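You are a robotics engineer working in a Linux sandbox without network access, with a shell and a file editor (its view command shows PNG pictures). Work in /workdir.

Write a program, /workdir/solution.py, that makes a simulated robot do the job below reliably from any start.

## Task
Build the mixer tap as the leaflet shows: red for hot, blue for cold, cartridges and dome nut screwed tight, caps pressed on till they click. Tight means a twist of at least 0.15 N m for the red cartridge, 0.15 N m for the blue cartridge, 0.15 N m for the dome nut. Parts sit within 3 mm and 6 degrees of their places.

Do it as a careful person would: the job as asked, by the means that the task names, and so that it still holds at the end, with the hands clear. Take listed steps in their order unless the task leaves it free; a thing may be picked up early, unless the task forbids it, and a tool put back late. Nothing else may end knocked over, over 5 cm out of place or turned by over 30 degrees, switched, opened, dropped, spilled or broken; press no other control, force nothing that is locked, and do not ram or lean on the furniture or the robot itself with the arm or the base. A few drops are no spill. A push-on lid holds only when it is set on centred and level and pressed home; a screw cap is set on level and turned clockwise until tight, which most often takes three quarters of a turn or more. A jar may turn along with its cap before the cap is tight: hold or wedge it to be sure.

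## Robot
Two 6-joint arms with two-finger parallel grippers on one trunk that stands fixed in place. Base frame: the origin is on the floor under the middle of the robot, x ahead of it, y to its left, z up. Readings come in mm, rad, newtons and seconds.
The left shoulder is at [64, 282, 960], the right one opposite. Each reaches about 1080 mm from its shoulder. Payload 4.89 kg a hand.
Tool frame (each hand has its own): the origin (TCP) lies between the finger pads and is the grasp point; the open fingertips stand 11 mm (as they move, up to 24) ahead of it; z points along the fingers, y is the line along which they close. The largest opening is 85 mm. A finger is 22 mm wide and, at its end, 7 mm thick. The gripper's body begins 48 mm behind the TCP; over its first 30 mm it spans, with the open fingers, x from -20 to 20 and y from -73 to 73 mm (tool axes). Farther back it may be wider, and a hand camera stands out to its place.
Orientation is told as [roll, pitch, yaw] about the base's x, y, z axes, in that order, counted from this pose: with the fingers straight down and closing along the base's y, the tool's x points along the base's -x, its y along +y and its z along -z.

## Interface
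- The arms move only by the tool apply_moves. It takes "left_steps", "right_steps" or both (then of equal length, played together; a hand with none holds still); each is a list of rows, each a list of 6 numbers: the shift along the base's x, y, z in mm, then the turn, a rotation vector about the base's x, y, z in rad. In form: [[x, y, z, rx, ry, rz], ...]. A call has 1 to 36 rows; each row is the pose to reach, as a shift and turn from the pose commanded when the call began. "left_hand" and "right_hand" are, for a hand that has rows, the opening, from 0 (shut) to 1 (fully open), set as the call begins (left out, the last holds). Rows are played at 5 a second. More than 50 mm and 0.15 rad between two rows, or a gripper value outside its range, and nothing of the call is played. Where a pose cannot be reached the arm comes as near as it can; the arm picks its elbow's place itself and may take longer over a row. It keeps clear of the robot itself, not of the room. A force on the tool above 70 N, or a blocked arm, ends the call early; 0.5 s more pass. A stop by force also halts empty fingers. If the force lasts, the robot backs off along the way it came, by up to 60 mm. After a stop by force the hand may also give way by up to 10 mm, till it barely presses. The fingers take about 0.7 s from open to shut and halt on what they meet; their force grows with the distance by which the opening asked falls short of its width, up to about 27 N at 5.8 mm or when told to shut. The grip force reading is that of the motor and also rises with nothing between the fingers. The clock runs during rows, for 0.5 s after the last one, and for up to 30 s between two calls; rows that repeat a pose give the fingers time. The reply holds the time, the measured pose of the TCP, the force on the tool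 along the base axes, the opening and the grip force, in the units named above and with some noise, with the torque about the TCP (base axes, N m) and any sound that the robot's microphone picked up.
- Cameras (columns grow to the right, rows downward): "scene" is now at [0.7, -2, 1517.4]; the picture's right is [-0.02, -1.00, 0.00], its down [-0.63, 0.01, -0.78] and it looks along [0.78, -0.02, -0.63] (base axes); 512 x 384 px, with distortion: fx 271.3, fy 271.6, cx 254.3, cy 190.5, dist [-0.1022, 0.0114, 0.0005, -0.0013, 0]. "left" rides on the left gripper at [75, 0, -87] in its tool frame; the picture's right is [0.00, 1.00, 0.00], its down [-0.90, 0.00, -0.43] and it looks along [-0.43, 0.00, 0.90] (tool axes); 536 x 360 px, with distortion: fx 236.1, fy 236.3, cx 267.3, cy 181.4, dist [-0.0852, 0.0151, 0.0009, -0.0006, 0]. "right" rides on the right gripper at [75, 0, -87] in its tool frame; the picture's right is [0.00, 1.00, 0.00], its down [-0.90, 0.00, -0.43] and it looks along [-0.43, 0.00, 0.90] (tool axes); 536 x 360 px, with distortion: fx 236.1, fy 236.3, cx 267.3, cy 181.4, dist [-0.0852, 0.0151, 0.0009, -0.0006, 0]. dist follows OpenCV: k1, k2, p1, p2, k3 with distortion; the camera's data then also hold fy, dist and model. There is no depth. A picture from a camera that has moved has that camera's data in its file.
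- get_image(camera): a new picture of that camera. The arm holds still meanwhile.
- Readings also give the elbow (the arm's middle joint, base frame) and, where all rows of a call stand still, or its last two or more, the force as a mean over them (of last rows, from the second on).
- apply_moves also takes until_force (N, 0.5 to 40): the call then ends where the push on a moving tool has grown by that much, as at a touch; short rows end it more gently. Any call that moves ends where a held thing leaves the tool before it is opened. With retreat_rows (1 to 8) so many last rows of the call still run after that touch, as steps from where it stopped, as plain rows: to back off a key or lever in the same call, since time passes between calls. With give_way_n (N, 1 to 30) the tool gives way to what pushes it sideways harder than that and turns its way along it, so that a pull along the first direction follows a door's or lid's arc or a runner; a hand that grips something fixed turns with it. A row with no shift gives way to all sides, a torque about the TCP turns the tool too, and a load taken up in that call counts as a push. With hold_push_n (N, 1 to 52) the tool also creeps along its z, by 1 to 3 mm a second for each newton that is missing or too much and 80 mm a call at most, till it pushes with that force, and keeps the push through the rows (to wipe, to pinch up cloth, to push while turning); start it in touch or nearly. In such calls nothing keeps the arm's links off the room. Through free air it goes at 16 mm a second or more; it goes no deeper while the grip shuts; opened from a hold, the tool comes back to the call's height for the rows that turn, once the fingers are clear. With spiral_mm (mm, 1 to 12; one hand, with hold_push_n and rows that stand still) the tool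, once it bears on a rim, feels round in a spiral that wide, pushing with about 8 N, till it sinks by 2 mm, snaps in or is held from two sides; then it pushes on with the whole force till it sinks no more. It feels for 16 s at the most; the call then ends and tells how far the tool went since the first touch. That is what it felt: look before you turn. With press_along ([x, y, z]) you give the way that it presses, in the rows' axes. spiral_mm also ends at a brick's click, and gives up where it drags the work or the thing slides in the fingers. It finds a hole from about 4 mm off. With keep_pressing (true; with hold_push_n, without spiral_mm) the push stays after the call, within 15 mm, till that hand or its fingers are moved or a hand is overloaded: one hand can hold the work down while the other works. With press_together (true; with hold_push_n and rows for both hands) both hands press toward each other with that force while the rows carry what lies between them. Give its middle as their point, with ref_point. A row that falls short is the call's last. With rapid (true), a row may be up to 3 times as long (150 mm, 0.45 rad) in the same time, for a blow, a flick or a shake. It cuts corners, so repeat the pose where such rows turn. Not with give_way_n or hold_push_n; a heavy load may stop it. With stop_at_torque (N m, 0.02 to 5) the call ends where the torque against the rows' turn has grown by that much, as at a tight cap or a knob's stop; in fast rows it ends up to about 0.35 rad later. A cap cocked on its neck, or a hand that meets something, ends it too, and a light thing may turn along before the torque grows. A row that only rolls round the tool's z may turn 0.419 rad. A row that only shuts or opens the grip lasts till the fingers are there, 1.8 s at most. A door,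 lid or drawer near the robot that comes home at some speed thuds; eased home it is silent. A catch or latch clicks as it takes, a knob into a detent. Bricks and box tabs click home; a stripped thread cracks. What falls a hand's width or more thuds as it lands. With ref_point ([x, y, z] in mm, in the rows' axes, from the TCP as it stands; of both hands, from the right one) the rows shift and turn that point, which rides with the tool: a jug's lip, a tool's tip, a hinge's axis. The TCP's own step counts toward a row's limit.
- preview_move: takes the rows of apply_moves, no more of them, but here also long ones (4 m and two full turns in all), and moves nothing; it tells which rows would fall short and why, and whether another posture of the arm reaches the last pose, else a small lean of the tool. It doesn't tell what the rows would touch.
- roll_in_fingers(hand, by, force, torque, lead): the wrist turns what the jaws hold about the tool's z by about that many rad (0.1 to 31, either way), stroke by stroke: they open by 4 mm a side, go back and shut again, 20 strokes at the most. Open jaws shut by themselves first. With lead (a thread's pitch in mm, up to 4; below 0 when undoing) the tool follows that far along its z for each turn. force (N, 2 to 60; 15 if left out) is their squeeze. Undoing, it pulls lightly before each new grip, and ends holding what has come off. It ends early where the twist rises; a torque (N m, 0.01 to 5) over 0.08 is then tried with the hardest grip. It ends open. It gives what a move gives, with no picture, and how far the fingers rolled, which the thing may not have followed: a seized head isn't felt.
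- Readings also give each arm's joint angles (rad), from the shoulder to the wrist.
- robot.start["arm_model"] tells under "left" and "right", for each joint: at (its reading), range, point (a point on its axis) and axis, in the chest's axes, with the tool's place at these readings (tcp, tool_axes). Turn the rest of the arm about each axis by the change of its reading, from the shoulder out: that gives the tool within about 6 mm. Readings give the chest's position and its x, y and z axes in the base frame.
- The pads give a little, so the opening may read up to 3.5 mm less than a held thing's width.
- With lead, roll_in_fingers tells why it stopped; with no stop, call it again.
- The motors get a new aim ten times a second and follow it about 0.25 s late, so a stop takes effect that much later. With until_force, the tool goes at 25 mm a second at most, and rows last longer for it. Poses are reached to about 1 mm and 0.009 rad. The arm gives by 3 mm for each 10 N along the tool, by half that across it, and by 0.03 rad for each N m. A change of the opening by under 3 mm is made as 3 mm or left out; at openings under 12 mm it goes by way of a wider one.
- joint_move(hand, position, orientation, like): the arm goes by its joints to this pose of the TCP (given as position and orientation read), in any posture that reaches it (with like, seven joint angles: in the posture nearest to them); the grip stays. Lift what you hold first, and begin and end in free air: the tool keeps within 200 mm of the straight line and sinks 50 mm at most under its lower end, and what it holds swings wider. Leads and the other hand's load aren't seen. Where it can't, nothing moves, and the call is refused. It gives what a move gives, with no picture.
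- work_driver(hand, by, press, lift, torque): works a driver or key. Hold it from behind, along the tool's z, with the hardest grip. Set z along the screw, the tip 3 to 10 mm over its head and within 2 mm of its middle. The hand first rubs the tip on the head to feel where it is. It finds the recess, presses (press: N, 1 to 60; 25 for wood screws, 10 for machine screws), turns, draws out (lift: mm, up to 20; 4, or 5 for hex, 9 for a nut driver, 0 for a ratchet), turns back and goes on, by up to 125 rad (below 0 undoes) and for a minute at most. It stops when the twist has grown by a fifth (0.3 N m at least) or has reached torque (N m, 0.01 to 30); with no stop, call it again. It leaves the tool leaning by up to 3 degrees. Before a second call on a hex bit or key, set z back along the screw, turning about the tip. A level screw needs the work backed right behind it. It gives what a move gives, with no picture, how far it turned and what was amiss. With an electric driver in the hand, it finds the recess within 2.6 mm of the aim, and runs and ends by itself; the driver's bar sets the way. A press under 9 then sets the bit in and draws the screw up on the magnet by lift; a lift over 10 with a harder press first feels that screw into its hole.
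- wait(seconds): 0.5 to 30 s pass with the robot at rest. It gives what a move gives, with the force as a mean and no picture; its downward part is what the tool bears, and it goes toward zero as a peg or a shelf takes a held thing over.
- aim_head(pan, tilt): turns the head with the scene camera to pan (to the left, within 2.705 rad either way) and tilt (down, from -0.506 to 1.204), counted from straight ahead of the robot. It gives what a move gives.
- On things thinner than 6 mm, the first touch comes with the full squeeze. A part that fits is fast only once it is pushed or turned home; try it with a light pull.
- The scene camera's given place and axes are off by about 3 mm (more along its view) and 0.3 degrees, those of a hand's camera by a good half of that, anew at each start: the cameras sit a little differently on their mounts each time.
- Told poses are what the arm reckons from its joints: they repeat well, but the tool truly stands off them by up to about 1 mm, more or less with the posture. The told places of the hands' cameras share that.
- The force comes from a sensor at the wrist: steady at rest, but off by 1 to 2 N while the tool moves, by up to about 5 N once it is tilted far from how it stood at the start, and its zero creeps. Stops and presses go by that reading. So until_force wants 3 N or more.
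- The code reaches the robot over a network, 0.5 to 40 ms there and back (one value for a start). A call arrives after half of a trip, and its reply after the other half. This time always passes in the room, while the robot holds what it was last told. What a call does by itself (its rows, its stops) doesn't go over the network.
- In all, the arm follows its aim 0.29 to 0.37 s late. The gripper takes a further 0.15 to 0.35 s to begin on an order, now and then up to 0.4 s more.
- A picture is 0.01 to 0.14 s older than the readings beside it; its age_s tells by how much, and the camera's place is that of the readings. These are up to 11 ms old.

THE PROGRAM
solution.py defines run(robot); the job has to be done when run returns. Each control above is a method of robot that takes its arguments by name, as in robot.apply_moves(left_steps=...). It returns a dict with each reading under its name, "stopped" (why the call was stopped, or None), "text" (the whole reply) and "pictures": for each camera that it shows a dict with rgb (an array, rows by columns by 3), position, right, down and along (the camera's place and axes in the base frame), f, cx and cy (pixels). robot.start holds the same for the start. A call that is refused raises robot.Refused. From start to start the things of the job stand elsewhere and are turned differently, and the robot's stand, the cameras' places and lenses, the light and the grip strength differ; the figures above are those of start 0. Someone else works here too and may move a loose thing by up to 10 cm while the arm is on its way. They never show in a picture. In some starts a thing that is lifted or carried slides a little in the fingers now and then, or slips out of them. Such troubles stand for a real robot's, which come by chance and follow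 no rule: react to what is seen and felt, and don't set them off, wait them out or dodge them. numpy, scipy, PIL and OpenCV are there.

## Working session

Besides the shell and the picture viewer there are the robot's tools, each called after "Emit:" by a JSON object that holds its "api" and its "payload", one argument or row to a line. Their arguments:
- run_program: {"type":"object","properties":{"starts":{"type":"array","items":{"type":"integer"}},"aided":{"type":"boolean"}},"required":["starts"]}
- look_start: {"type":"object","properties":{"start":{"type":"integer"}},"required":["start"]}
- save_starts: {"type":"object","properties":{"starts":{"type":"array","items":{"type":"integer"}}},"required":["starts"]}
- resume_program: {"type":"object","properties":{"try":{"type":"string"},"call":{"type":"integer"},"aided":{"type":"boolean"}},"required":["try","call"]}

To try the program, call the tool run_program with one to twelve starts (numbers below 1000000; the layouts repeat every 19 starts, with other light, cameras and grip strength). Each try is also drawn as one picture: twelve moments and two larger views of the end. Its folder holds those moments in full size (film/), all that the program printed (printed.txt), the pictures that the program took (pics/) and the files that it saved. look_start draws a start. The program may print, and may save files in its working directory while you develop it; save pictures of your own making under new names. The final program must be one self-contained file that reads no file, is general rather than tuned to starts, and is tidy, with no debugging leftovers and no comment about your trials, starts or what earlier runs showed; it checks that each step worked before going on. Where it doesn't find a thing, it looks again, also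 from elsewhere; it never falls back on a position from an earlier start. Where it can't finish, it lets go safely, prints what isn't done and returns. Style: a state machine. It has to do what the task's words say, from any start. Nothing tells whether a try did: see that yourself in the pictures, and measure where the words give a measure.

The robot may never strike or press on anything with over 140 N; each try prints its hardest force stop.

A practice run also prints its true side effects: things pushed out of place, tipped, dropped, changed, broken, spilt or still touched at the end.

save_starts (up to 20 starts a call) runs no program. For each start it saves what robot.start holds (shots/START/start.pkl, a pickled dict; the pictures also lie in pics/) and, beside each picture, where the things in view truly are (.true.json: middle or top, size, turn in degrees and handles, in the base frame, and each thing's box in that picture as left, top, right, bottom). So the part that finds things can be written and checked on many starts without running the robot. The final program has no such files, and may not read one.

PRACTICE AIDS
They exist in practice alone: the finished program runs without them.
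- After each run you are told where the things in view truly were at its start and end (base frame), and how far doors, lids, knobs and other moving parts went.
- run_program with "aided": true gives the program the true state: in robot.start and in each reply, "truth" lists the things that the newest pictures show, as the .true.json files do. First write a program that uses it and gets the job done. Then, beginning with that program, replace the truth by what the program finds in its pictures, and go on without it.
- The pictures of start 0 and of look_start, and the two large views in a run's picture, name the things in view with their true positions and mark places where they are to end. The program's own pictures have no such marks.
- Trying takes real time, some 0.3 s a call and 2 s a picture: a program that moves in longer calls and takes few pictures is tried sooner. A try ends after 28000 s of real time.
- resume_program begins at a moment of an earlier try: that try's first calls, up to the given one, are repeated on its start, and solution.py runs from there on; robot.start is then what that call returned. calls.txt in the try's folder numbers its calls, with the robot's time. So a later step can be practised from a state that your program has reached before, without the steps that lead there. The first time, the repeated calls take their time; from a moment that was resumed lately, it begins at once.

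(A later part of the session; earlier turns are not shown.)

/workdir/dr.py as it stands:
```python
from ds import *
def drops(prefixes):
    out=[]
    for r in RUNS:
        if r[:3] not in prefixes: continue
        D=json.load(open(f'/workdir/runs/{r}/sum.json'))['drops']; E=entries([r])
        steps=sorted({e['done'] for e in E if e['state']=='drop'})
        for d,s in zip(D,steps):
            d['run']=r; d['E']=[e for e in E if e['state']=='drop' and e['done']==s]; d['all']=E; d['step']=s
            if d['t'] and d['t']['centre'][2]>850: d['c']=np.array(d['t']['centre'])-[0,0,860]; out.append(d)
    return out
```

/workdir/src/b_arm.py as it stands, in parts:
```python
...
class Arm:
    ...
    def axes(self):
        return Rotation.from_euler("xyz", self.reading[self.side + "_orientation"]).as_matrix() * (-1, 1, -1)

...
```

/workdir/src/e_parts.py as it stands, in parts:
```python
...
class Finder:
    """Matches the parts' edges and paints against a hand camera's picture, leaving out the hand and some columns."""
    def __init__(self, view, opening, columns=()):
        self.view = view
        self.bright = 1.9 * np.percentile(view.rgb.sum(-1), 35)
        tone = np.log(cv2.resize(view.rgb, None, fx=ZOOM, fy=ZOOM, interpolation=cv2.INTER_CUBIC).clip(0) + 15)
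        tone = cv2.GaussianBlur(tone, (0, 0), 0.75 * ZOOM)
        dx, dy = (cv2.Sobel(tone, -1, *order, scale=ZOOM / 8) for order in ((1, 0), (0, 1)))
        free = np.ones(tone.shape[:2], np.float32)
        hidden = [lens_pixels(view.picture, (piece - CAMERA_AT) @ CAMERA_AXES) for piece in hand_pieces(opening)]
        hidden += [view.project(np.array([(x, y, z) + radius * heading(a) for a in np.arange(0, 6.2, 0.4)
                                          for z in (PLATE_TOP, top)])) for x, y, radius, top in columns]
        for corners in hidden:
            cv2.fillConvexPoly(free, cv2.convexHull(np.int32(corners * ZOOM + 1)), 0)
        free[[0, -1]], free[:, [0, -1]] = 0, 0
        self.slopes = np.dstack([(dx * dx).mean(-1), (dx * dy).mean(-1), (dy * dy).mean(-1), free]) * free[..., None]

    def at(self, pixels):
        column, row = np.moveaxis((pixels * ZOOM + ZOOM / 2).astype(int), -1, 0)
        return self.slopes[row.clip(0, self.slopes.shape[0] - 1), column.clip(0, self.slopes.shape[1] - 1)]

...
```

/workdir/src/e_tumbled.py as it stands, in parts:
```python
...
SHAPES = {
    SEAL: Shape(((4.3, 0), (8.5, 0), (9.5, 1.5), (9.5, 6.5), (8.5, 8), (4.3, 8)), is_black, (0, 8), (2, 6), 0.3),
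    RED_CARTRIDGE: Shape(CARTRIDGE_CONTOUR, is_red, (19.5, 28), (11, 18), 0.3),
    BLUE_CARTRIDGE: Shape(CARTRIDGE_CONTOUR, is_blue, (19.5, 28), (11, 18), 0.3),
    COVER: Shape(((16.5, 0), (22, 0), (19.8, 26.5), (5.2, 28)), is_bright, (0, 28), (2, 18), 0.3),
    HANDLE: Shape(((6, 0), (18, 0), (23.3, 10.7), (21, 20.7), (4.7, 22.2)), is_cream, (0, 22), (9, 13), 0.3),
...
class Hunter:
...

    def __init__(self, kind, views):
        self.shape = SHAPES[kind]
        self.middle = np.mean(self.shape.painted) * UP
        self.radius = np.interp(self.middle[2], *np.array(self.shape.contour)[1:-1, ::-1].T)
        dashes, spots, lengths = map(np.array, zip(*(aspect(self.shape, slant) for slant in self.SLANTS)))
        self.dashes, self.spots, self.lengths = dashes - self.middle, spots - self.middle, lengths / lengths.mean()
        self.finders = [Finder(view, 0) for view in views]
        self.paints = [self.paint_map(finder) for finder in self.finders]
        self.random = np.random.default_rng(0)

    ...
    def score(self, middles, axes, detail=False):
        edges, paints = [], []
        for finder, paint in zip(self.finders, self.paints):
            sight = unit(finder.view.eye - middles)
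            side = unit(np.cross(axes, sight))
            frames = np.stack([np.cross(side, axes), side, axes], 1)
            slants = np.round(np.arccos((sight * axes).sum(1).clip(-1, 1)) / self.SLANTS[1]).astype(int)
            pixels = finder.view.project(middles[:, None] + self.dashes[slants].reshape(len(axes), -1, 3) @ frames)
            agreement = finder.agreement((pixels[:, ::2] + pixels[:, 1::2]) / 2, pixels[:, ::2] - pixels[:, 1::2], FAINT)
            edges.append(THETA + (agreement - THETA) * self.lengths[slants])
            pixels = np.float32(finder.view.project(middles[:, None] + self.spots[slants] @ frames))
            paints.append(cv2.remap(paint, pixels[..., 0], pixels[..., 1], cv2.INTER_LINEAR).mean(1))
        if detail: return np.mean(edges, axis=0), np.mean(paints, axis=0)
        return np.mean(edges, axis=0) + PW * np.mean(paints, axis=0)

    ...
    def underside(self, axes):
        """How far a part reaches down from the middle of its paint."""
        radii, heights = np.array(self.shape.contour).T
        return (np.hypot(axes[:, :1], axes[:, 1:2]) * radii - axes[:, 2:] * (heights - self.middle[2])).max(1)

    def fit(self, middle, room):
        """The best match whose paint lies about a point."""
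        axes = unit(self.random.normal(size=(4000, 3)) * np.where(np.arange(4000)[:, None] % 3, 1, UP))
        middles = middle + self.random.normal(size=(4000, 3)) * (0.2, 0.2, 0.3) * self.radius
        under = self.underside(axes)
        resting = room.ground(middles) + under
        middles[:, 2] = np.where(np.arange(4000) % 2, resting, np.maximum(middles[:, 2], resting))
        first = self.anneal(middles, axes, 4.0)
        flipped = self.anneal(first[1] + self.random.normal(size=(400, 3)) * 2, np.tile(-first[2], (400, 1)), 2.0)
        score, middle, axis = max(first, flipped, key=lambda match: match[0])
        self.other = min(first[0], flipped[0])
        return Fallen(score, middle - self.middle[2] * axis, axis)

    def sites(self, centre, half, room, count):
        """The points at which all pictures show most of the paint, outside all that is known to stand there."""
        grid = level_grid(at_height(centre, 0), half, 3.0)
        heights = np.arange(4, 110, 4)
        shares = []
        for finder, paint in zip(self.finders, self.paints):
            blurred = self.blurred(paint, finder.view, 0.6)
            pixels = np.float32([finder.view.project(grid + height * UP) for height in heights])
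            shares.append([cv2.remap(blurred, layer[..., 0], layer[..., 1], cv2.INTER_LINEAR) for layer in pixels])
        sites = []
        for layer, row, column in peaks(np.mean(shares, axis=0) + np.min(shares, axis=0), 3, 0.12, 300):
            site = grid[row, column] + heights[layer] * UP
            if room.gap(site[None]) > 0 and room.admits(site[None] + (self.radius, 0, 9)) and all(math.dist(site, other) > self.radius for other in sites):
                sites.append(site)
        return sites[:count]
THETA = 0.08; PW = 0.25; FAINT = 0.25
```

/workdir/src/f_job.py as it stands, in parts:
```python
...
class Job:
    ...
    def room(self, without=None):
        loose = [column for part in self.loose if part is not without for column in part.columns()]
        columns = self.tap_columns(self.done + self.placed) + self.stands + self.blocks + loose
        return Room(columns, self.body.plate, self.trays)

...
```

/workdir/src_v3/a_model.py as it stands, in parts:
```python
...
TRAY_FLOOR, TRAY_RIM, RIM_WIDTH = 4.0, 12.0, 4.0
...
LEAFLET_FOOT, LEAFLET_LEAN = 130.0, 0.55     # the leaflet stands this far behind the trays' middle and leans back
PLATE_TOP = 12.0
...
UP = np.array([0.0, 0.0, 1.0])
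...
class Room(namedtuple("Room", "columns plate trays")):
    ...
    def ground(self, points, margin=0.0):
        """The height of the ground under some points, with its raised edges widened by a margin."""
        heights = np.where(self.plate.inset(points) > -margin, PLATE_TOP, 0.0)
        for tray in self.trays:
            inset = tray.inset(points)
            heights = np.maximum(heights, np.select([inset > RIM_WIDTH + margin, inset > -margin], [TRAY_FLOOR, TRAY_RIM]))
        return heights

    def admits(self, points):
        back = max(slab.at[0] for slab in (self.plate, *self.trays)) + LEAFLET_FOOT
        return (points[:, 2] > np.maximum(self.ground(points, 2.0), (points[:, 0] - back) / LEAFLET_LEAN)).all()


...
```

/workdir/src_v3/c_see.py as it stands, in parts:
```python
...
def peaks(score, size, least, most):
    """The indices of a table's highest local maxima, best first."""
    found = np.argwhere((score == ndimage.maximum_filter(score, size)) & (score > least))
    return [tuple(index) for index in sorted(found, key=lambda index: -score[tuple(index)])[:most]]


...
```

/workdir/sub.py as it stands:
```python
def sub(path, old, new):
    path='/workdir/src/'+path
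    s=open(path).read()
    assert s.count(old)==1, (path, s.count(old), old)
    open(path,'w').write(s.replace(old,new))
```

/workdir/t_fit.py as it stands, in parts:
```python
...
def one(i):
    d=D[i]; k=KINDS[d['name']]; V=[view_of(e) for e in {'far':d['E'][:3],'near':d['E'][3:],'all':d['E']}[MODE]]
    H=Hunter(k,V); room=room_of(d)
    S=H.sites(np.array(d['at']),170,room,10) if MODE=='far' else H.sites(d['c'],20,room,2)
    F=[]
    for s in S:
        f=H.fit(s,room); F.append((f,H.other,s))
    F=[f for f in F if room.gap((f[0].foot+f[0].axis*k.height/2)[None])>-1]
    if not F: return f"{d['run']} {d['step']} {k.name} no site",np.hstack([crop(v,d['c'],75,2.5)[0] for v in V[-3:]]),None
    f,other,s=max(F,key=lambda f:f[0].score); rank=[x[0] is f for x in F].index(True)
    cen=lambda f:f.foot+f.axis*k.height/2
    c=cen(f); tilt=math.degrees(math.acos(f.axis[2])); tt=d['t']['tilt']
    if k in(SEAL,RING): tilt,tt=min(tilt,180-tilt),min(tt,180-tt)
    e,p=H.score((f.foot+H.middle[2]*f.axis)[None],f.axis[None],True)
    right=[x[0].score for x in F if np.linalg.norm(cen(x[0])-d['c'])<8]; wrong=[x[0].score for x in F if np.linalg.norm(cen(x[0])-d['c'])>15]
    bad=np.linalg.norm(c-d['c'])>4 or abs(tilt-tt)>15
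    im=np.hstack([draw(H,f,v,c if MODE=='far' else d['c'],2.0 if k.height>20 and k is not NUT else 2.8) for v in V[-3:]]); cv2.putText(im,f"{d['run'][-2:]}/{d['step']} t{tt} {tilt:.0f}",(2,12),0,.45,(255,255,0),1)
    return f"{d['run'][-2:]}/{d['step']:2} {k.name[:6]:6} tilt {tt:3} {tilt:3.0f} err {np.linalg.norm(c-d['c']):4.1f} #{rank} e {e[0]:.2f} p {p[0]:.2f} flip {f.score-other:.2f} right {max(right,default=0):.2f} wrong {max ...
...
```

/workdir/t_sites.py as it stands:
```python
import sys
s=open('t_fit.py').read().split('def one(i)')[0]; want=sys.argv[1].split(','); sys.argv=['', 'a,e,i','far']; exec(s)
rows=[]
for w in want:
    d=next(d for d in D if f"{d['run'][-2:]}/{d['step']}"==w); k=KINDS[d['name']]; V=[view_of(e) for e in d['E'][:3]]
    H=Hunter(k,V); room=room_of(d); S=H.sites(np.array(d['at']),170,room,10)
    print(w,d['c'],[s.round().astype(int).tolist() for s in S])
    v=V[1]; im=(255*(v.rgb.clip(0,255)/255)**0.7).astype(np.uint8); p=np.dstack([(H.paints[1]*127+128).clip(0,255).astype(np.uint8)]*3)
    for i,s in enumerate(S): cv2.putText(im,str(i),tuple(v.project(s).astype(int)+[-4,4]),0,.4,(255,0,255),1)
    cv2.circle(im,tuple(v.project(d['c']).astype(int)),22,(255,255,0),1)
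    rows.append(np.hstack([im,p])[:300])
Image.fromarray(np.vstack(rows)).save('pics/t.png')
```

View /workdir/pics/t.png

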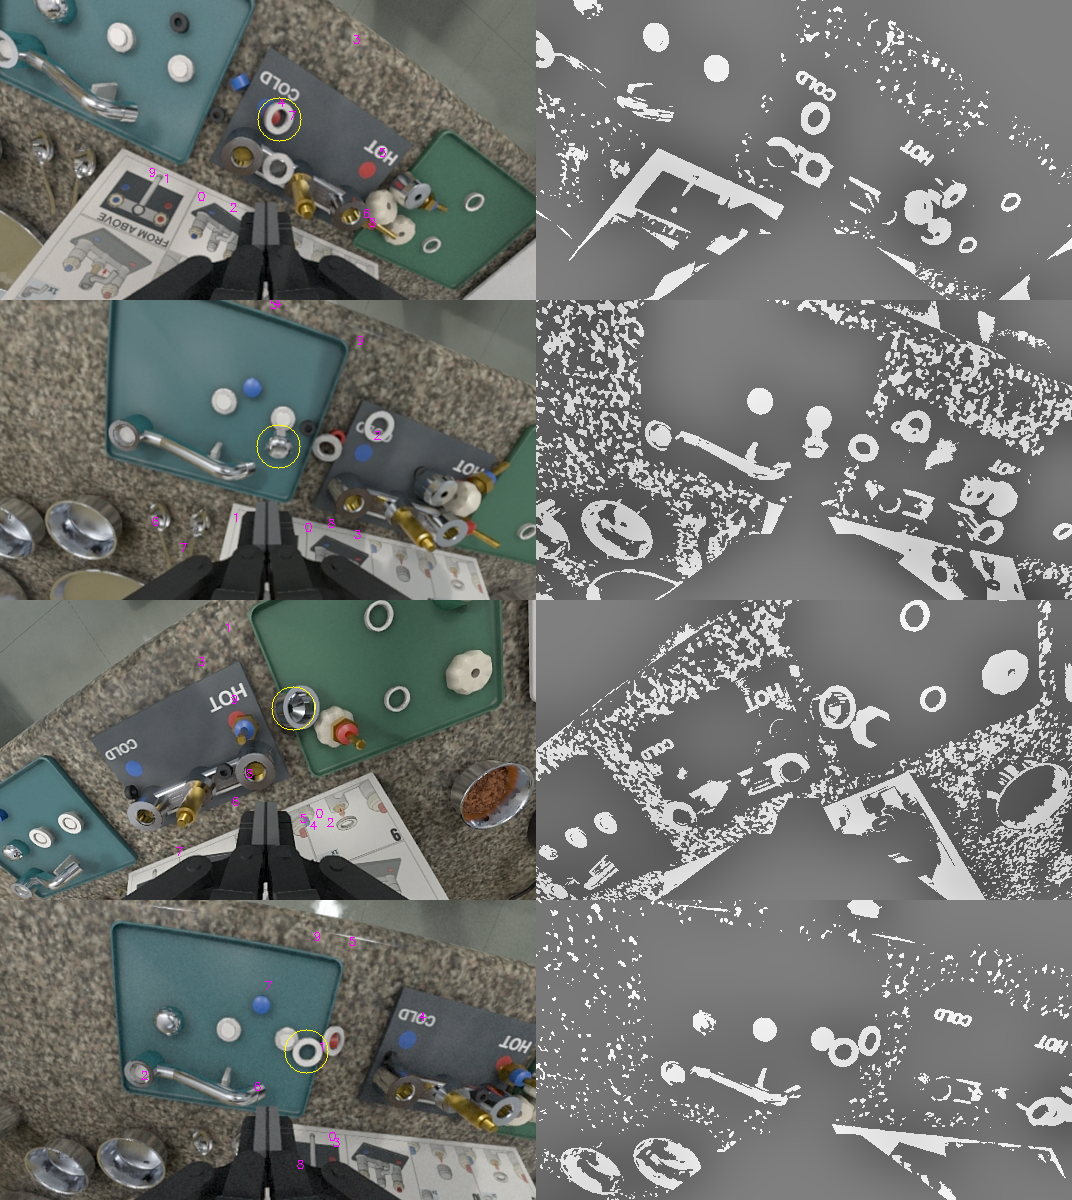

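```bash
cd /workdir; python - <<'E'
from sub import sub
sub('a_model.py','''    def admits(self, points):
        back = max(slab.at[0] for slab in (self.plate, *self.trays)) + LEAFLET_FOOT
        return (points[:, 2] > np.maximum(self.ground(points, 2.0), (points[:, 0] - back) / LEAFLET_LEAN)).all()
''','''    def skyline(self, points):
        """The height of the ground or of what stands on it, under some points."""
        heights = self.ground(points)
        for x, y, radius, top in self.columns:
            heights = np.maximum(heights, top * (np.hypot(points[..., 0] - x, points[..., 1] - y) < radius))
        return heights

    @property
    def back(self):
        return max(slab.at[0] for slab in (self.plate, *self.trays)) + LEAFLET_FOOT

    def admits(self, points):
        return (points[:, 2] > np.maximum(self.ground(points, 2.0), (points[:, 0] - self.back) / LEAFLET_LEAN)).all()
''')
s=open('src/e_tumbled.py').read()
a=s.index('        sites = []'); b=s.index('THETA = ')
s=s[:a]+'''        skyline, heights = self.room.skyline(grid), heights[:, None, None]
        resting = (heights > skyline) & (heights < ndimage.maximum_filter(skyline, int(self.radius / 2)) + 1.4 * self.radius + 8)
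        volume = (np.mean(shares, axis=0) + np.min(shares, axis=0)) * resting * (grid[..., 0] < self.room.back - 0.7 * self.radius)
        sites = []
        for layer, row, column in peaks(volume, 3, 0.1, 300):
            site = grid[row, column] + heights[layer, 0] * UP
            if all(math.dist(site, other) > self.radius for other in sites):
                sites.append(site)
        return sites[:count]
'''+s[b:]
s=s.replace('def __init__(self, kind, views):\n        self.shape = SHAPES[kind]','def __init__(self, kind, views, room):\n        self.shape, self.room = SHAPES[kind], room')
s=s.replace('def fit(self, middle, room):','def fit(self, middle):').replace('resting = room.ground','resting = self.room.ground').replace('centre, half, room, count','centre, half, count')
s=s.replace('(0.2, 0.2, 0.3) * self.radius','0.3 * self.radius')
s=s.replace('''        return np.mean(edges, axis=0) + PW * np.mean(paints, axis=0)''','''        buried = np.maximum(self.room.skyline(middles), self.room.ground(middles) + self.underside(axes) - 12) - middles[:, 2]
        return np.mean(edges, axis=0) + PW * np.mean(paints, axis=0) - 0.05 * buried.clip(0) - (middles[:, 0] > self.room.back - 0.6 * self.radius)''')
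open('src/e_tumbled.py','w').write(s)
E
sed -i 's/H=Hunter(k,V); room=room_of(d)/room=room_of(d); H=Hunter(k,V,room)/; s/170,room,10/170,10/; s/20,room,2/20,2/; s/H.fit(s,room)/H.fit(s)/' t_fit.py t_sites.py
export OMP_NUM_THREADS=1 OPENBLAS_NUM_THREADS=1; python t_fit.py "cover,nut,ring,seal" far v
```

```text
30/ 5 chrome tilt   0   5 err  2.6 #2 e 0.35 p 0.49 flip 0.15 right 0.47 wrong 0.43 fell 40 
31/ 4 chrome tilt   0   7 err 104.7 #0 e 0.23 p 0.77 flip 0.06 right 0.00 wrong 0.43 fell 40 BAD
31/ 5 chrome tilt   0   8 err  1.7 #1 e 0.36 p 0.52 flip 0.15 right 0.49 wrong 0.41 fell 35 
32/ 4 chrome tilt  92  98 err 198.8 #2 e 0.29 p 0.45 flip 0.02 right 0.00 wrong 0.40 fell 138 BAD
32/ 5 chrome tilt   0   5 err  2.3 #2 e 0.34 p 0.47 flip 0.14 right 0.46 wrong 0.41 fell 36 
34/ 4 chrome tilt  24  29 err 82.3 #8 e 0.25 p 0.69 flip 0.05 right 0.39 wrong 0.42 fell 37 BAD
34/ 5 chrome tilt   0  69 err 70.1 #2 e 0.34 p 0.56 flip 0.05 right 0.45 wrong 0.48 fell 20 BAD
35/ 4 chrome tilt 153  18 err 81.5 #7 e 0.26 p 0.35 flip 0.02 right 0.00 wrong 0.35 fell 46 BAD
35/ 5 chrome tilt   0   1 err  1.7 #1 e 0.37 p 0.50 flip 0.17 right 0.49 wrong 0.42 fell 20 
36/ 4 chrome tilt 125  11 err 86.7 #6 e 0.22 p 0.75 flip 0.03 right 0.32 wrong 0.41 fell 61 BAD
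36/ 5 chrome tilt   0  10 err  3.6 #1 e 0.37 p 0.46 flip 0.15 right 0.49 wrong 0.40 fell 23 
37/ 5 chrome tilt  12  15 err  2.2 #0 e 0.39 p 0.39 flip 0.17 right 0.49 wrong 0.36 fell 4 
32/13 dome n tilt  43 156 err 68.0 #3 e 0.32 p 0.59 flip 0.03 right 0.37 wrong 0.47 fell 51 BAD
33/13 dome n tilt  23 177 err 166.8 #2 e 0.30 p 0.48 flip 0.02 right 0.00 wrong 0.42 fell 47 BAD
34/13 dome n tilt   0 124 err 107.7 #5 e 0.37 p 0.63 flip 0.04 right 0.32 wrong 0.52 fell 26 BAD
35/13 dome n tilt 180 179 err  0.7 #2 e 0.47 p 0.52 flip 0.17 right 0.60 wrong 0.54 fell 37 
36/13 dome n tilt  27  23 err 42.1 #0 e 0.29 p 0.74 flip 0.01 right 0.33 wrong 0.47 fell 15 BAD
37/13 dome n tilt  14 143 err 59.9 #9 e 0.41 p 0.58 flip 0.02 right 0.00 wrong 0.56 fell 16 BAD
30/10 glide  tilt   0   3 err  1.8 #2 e 0.67 p 0.83 flip 0.00 right 0.88 wrong 0.49 fell 27 
30/12 glide  tilt   0   5 err 111.3 #7 e 0.63 p 0.67 flip 0.01 right 0.78 wrong 0.80 fell 35 BAD
31/10 glide  tilt  10  18 err  0.9 #3 e 0.43 p 0.70 flip 0.00 right 0.61 wrong 0.45 fell 4 
31/12 glide  tilt  18  17 err  1.0 #6 e 0.49 p 0.73 flip 0.00 right 0.67 wrong 0.42 fell 20 
32/10 glide  tilt  32  31 err  1.2 #9 e 0.54 p 0.79 flip 0.01 right 0.74 wrong 0.47 fell 19 
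33/10 glide  tilt  23  25 err  2.2 #9 e 0.51 p 0.75 flip 0.00 right 0.69 wrong 0.41 fell 22 
33/12 glide  tilt  28  26 err  3.3 #6 e 0.54 p 0.70 flip 0.01 right 0.71 wrong 0.63 fell 42 
34/10 glide  tilt  21  21 err  1.0 #6 e 0.58 p 0.80 flip 0.01 right 0.78 wrong 0.70 fell 25 
34/12 glide  tilt  17  11 err 10.7 #5 e 0.50 p 0.71 flip 0.01 right 0.00 wrong 0.37 fell 78 BAD
35/10 glide  tilt  37  15 err 125.4 #7 e 0.49 p 0.59 flip 0.01 right 0.62 wrong 0.64 fell 31 BAD
35/12 glide  tilt   0   4 err  0.9 #2 e 0.63 p 0.77 flip 0.01 right 0.83 wrong 0.40 fell 50 
36/10 glide  tilt  36   7 err 20.2 #5 e 0.37 p 0.73 flip 0.01 right 0.50 wrong 0.55 fell 15 BAD
37/10 glide  tilt  32   7 err 65.2 #0 e 0.57 p 0.77 flip 0.01 right 0.73 wrong 0.76 fell 21 BAD
37/12 glide  tilt   0   8 err  1.0 #4 e 0.53 p 0.78 flip 0.00 right 0.73 wrong 0.69 fell 62 
30/ 0 rubber tilt   0   9 err  1.3 #1 e 0.33 p 0.71 flip 0.00 right 0.51 wrong 0.31 fell 63 
31/ 0 rubber tilt   0   9 err  1.3 #0 e 0.28 p 0.76 flip 0.00 right 0.47 wrong 0.33 fell 43 
31/ 1 rubber tilt   0   4 err  0.8 #1 e 0.42 p 0.74 flip 0.02 right 0.61 wrong 0.44 fell 74 
32/ 0 rubber tilt   0  16 err  2.7 #0 e 0.21 p 0.79 flip 0.01 right 0.40 wrong 0.30 fell 2 BAD
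32/ 1 rubber tilt   0   3 err  1.9 #1 e 0.27 p 0.70 flip 0.02 right 0.45 wrong 0.37 fell 60 
34/ 0 rubber tilt  90  86 err  2.3 #1 e 0.20 p 0.62 flip 0.01 right 0.35 wrong 0.35 fell 26 
34/ 1 rubber tilt   0   7 err  1.9 #0 e 0.29 p 0.69 flip 0.00 right 0.47 wrong 0.35 fell 12 
35/ 0 rubber tilt   0   7 err  0.6 #3 e 0.31 p 0.65 flip 0.01 right 0.48 wrong 0.34 fell 18 
35/ 1 rubber tilt  90  87 err  0.4 #0 e 0.24 p 0.62 flip 0.01 right 0.40 wrong 0.36 fell 71 
36/ 0 rubber tilt  90  16 err  8.6 #3 e 0.32 p 0.54 flip 0.02 right 0.00 wrong 0.33 fell 46 BAD
36/ 1 rubber tilt  51  50 err  2.2 #0 e 0.21 p 0.67 flip 0.01 right 0.37 wrong 0.36 fell 23 
37/ 0 rubber tilt   0   3 err  0.8 #0 e 0.33 p 0.79 flip 0.00 right 0.52 wrong 0.39 fell 19 
37/ 1 rubber tilt   0  11 err  1.8 #0 e 0.27 p 0.74 flip 0.01 right 0.45 wrong 0.33 fell 63 
bad 18 of 45 135 s
```

```bash
cd /workdir; python - <<'E'
from sub import sub
sub('e_tumbled.py','''np.maximum(self.room.skyline(middles), self.room.ground(middles) + self.underside(axes) - 12) - middles[:, 2]''','''self.room.skyline(middles) + self.depth(axes) - 2 - middles[:, 2]''')
sub('e_tumbled.py','''    def fit(self''','''    def depth(self, axes):
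        """How far a part's surface lies straight under the middle of its paint."""
        return 1 / np.maximum(np.hypot(axes[:, 0], axes[:, 1]) / self.radius, abs(axes[:, 2]) / self.middle[2])

    def fit(self''')
sub('e_tumbled.py','- 0.05 * buried','- 0.1 * buried')
sub('e_tumbled.py','resting = (heights > skyline) &','resting = (heights > skyline + min(self.radius, self.middle[2]) - 3) &')
sub('e_tumbled.py','np.maximum(middles[:, 2], resting))','np.maximum(middles[:, 2], self.room.skyline(middles) + self.depth(axes)))')
E
export OMP_NUM_THREADS=1 OPENBLAS_NUM_THREADS=1; python t_fit.py "cover,nut,ring,seal" far
```

```text
32/ 4 chrome tilt  92  16 err 61.1 #6 e 0.19 p 0.55 flip 0.10 right 0.00 wrong 0.33 fell 138 BAD
35/ 4 chrome tilt 153 174 err  9.7 #1 e 0.30 p 0.44 flip 0.06 right 0.00 wrong 0.29 fell 46 BAD
36/ 4 chrome tilt 125   2 err 86.9 #9 e 0.18 p 0.69 flip 0.11 right 0.32 wrong 0.35 fell 61 BAD
36/ 5 chrome tilt   0  18 err  2.9 #1 e 0.38 p 0.47 flip 0.17 right 0.49 wrong 0.38 fell 23 BAD
32/13 dome n tilt  43  80 err 121.3 #7 e 0.25 p 0.64 flip 0.12 right 0.38 wrong 0.41 fell 51 BAD
33/13 dome n tilt  23  16 err 168.4 #2 e 0.28 p 0.49 flip 0.06 right 0.00 wrong 0.40 fell 47 BAD
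34/13 dome n tilt   0  13 err 102.9 #4 e 0.31 p 0.58 flip 0.04 right 0.31 wrong 0.46 fell 26 BAD
36/13 dome n tilt  27  78 err 119.1 #4 e 0.27 p 0.65 flip 0.13 right 0.33 wrong 0.43 fell 15 BAD
37/13 dome n tilt  14   9 err 58.0 #7 e 0.33 p 0.59 flip 0.10 right 0.00 wrong 0.47 fell 16 BAD
30/12 glide  tilt   0  11 err 111.3 #7 e 0.63 p 0.67 flip 0.00 right 0.79 wrong 0.79 fell 35 BAD
32/10 glide  tilt  32  12 err 68.8 #8 e 0.31 p 0.58 flip 0.01 right 0.00 wrong 0.46 fell 19 BAD
33/12 glide  tilt  28  27 err  4.1 #6 e 0.52 p 0.70 flip 0.01 right 0.69 wrong 0.61 fell 42 BAD
34/12 glide  tilt  17  11 err 11.4 #5 e 0.50 p 0.70 flip 0.01 right 0.00 wrong 0.34 fell 78 BAD
35/10 glide  tilt  37  15 err 125.4 #7 e 0.48 p 0.58 flip 0.01 right 0.57 wrong 0.63 fell 31 BAD
36/10 glide  tilt  36  10 err 19.9 #0 e 0.35 p 0.75 flip 0.01 right 0.50 wrong 0.54 fell 15 BAD
37/10 glide  tilt  32   1 err 65.5 #0 e 0.55 p 0.77 flip 0.01 right 0.73 wrong 0.75 fell 21 BAD
32/ 0 rubber tilt   0  18 err  2.2 #0 e 0.21 p 0.78 flip 0.01 right 0.40 wrong 0.30 fell 2 BAD
36/ 0 rubber tilt  90  16 err  9.5 #3 e 0.32 p 0.53 flip 0.02 right 0.00 wrong 0.33 fell 46 BAD
bad 18 of 45 121 s
```

View /workdir/pics/t.png

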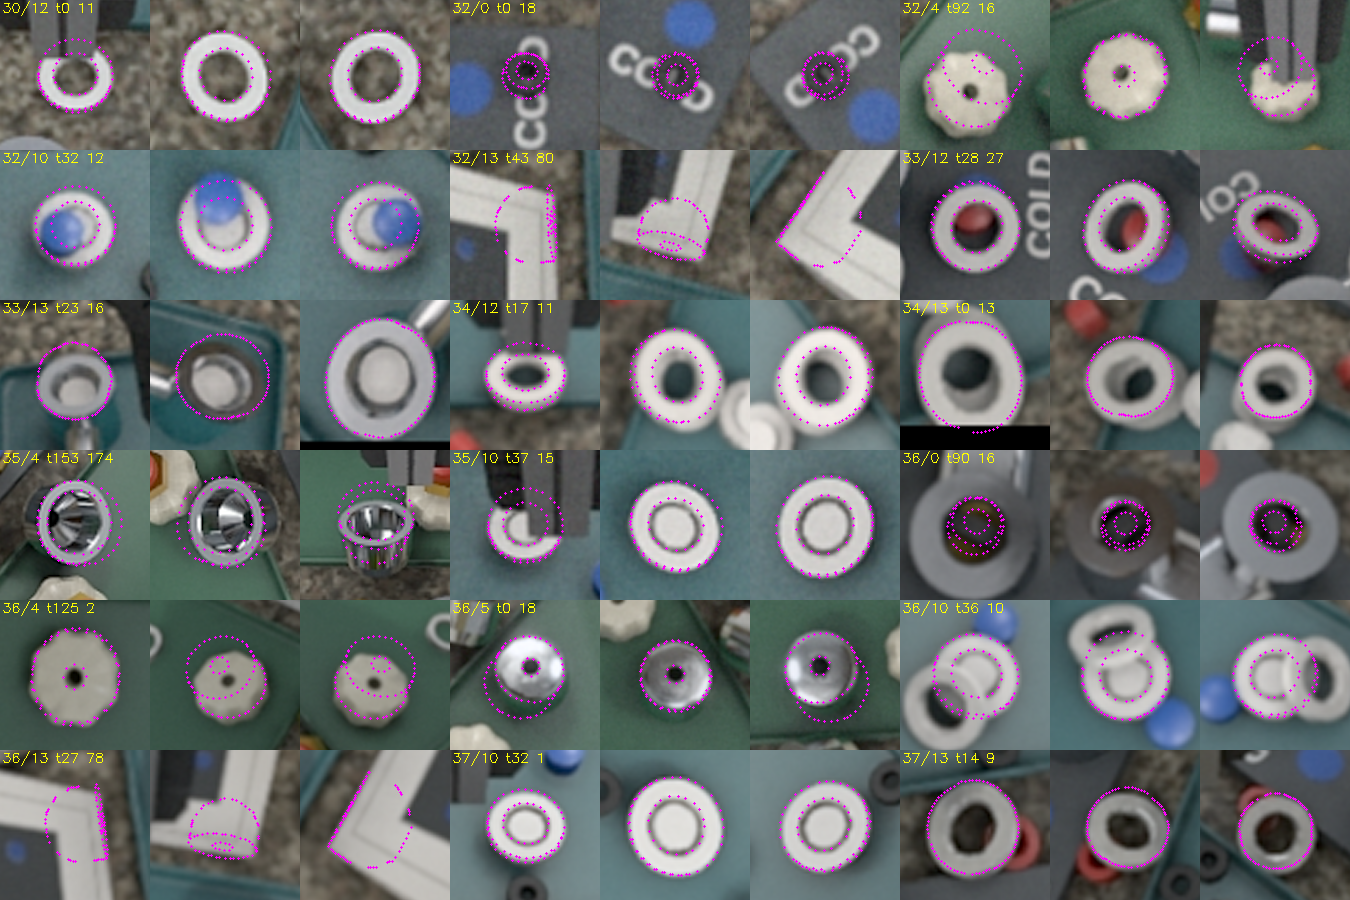

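```bash
cd /workdir; python - <<'E'
from sub import sub
sub('a_model.py','max(slab.at[0] for slab in (self.plate, *self.trays)) + LEAFLET_FOOT','max(slab.at[0] for slab in self.trays or [self.plate]) + LEAFLET_FOOT')
sub('e_parts.py','for z in (PLATE_TOP, top)]))','for z in (TRAY_FLOOR, top)]))')
sub('e_tumbled.py','def __init__(self, kind, views, room):','def __init__(self, kind, views, room, known):')
sub('e_tumbled.py','[Finder(view, 0) for view in views]','[Finder(view, 0, [(x, y, radius + 1.5, top) for x, y, radius, top in known]) for view in views]')
sub('e_tumbled.py','- 0.1 * buried.clip(0)','+ UPB * axes[:, 2] - 0.1 * buried.clip(0)')
sub('e_tumbled.py','THETA = ','UPB = 0.005; THETA = ')
E
sed -i 's/H=Hunter(k,V,room)/H=Hunter(k,V,room,room.columns if MODE=="far" else [])/' t_fit.py t_sites.py
export OMP_NUM_THREADS=1 OPENBLAS_NUM_THREADS=1; python t_fit.py "cover,nut,ring,seal,cap,cartr,tap h" far;  python t_fit.py "cover,nut,cap" near v
```

```text
30/ 3 blue c tilt 101 124 err  4.2 #1 e 0.13 p 0.58 flip 0.15 right 0.27 wrong 0.00 fell 120 BAD
30/ 9 blue h tilt 106  83 err  2.8 #2 e 0.28 p 0.80 flip 0.02 right 0.48 wrong 0.38 fell 37 BAD
32/ 9 blue h tilt   0  37 err 88.2 #0 e 0.13 p 0.57 flip 0.02 right 0.15 wrong 0.28 fell 74 BAD
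31/ 4 chrome tilt   0  84 err 176.3 #4 e 0.23 p 0.30 flip 0.07 right 0.00 wrong 0.30 fell 40 BAD
32/ 4 chrome tilt  92  63 err 258.8 #3 e 0.22 p 0.36 flip 0.02 right 0.26 wrong 0.31 fell 138 BAD
32/13 dome n tilt  43  63 err 160.5 #3 e 0.25 p 0.33 flip 0.06 right 0.00 wrong 0.34 fell 51 BAD
33/13 dome n tilt  23  60 err 132.7 #3 e 0.24 p 0.49 flip 0.10 right 0.35 wrong 0.36 fell 47 BAD
34/13 dome n tilt   0  67 err 112.1 #2 e 0.27 p 0.54 flip 0.07 right 0.00 wrong 0.40 fell 26 BAD
36/13 dome n tilt  27  62 err 142.4 #8 e 0.24 p 0.34 flip 0.12 right 0.33 wrong 0.33 fell 15 BAD
31/10 glide  tilt  10  81 err 109.0 #0 e 0.22 p 0.76 flip 0.00 right 0.00 wrong 0.40 fell 4 BAD
31/12 glide  tilt  18  80 err 123.9 #3 e 0.22 p 0.66 flip 0.00 right 0.00 wrong 0.39 fell 20 BAD
33/10 glide  tilt  23  83 err 86.2 #2 e 0.23 p 0.78 flip 0.00 right 0.00 wrong 0.42 fell 22 BAD
33/12 glide  tilt  28  28 err  4.1 #4 e 0.52 p 0.54 flip 0.01 right 0.66 wrong 0.43 fell 42 BAD
34/12 glide  tilt  17  77 err 133.3 #1 e 0.18 p 0.67 flip 0.01 right 0.00 wrong 0.34 fell 78 BAD
35/10 glide  tilt  37  37 err  4.7 #6 e 0.40 p 0.63 flip 0.02 right 0.56 wrong 0.35 fell 31 BAD
30/ 2 red ca tilt   0  52 err 73.4 #0 e 0.09 p 0.70 flip 0.03 right 0.00 wrong 0.26 fell 17 BAD
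35/ 2 red ca tilt   0  62 err 120.6 #0 e 0.06 p 0.49 flip 0.04 right 0.00 wrong 0.18 fell 53 BAD
32/ 0 rubber tilt   0  16 err  2.4 #0 e 0.21 p 0.79 flip 0.00 right 0.40 wrong 0.29 fell 2 BAD
35/ 0 rubber tilt   0  85 err 40.0 #4 e 0.23 p 0.54 flip 0.01 right 0.00 wrong 0.36 fell 18 BAD
36/ 0 rubber tilt  90  85 err 58.1 #4 e 0.21 p 0.53 flip 0.01 right 0.00 wrong 0.34 fell 46 BAD
bad 20 of 83 179 s
30/ 9 blue h tilt 106 103 err  1.6 #0 e 0.26 p 0.86 flip 0.02 right 0.47 wrong 0.00 fell 37 
31/ 9 blue h tilt   0   3 err  0.9 #0 e 0.30 p 0.85 flip 0.01 right 0.51 wrong 0.00 fell 21 
32/ 9 blue h tilt   0   7 err  1.4 #0 e 0.22 p 0.79 flip 0.03 right 0.42 wrong 0.00 fell 74 
33/ 9 blue h tilt  90  91 err  1.9 #0 e 0.28 p 0.86 flip 0.02 right 0.50 wrong 0.00 fell 47 
35/ 9 blue h tilt   0   2 err  0.6 #0 e 0.29 p 0.85 flip 0.03 right 0.51 wrong 0.00 fell 21 
36/ 9 blue h tilt   0   3 err  2.6 #0 e 0.23 p 0.84 flip 0.01 right 0.44 wrong 0.00 fell 30 
30/ 5 chrome tilt   0  17 err  3.8 #0 e 0.33 p 0.42 flip 0.16 right 0.44 wrong 0.00 fell 40 BAD
32/ 4 chrome tilt  92  91 err  2.0 #0 e 0.17 p 0.45 flip 0.00 right 0.28 wrong 0.00 fell 138 
34/ 4 chrome tilt  24  21 err  1.9 #0 e 0.39 p 0.49 flip 0.22 right 0.51 wrong 0.00 fell 37 
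35/ 4 chrome tilt 153 154 err  1.2 #0 e 0.47 p 0.47 flip 0.24 right 0.58 wrong 0.00 fell 46 
36/ 4 chrome tilt 125 124 err  2.6 #0 e 0.20 p 0.45 flip 0.04 right 0.30 wrong 0.00 fell 61 
36/ 5 chrome tilt   0  17 err  2.8 #0 e 0.37 p 0.46 flip 0.19 right 0.49 wrong 0.00 fell 23 BAD
37/ 5 chrome tilt  12  13 err  1.2 #0 e 0.38 p 0.35 flip 0.20 right 0.48 wrong 0.00 fell 4 
32/13 dome n tilt  43 162 err  6.7 #0 e 0.21 p 0.52 flip 0.04 right 0.34 wrong 0.00 fell 51 BAD
33/13 dome n tilt  23   9 err 27.5 #0 e 0.12 p 0.68 flip 0.05 right 0.00 wrong 0.29 fell 47 BAD
35/13 dome n tilt 180 177 err  1.0 #0 e 0.44 p 0.51 flip 0.15 right 0.56 wrong 0.39 fell 37 
36/13 dome n tilt  27 157 err  5.9 #0 e 0.19 p 0.54 flip 0.04 right 0.32 wrong 0.00 fell 15 BAD
37/13 dome n tilt  14  11 err 32.0 #0 e 0.12 p 0.68 flip 0.03 right 0.00 wrong 0.30 fell 16 BAD
34/ 8 red ha tilt  90  92 err  1.5 #0 e 0.20 p 0.86 flip 0.00 right 0.41 wrong 0.00 fell 13 
35/ 8 red ha tilt  90  92 err  2.6 #0 e 0.27 p 0.87 flip 0.01 right 0.49 wrong 0.00 fell 42 
36/ 8 red ha tilt 180 177 err  1.9 #0 e 0.42 p 0.82 flip 0.09 right 0.62 wrong 0.00 fell 31 
37/ 8 red ha tilt 180 179 err  1.0 #0 e 0.44 p 0.83 flip 0.10 right 0.64 wrong 0.00 fell 37 
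bad 6 of 22 13 s
```

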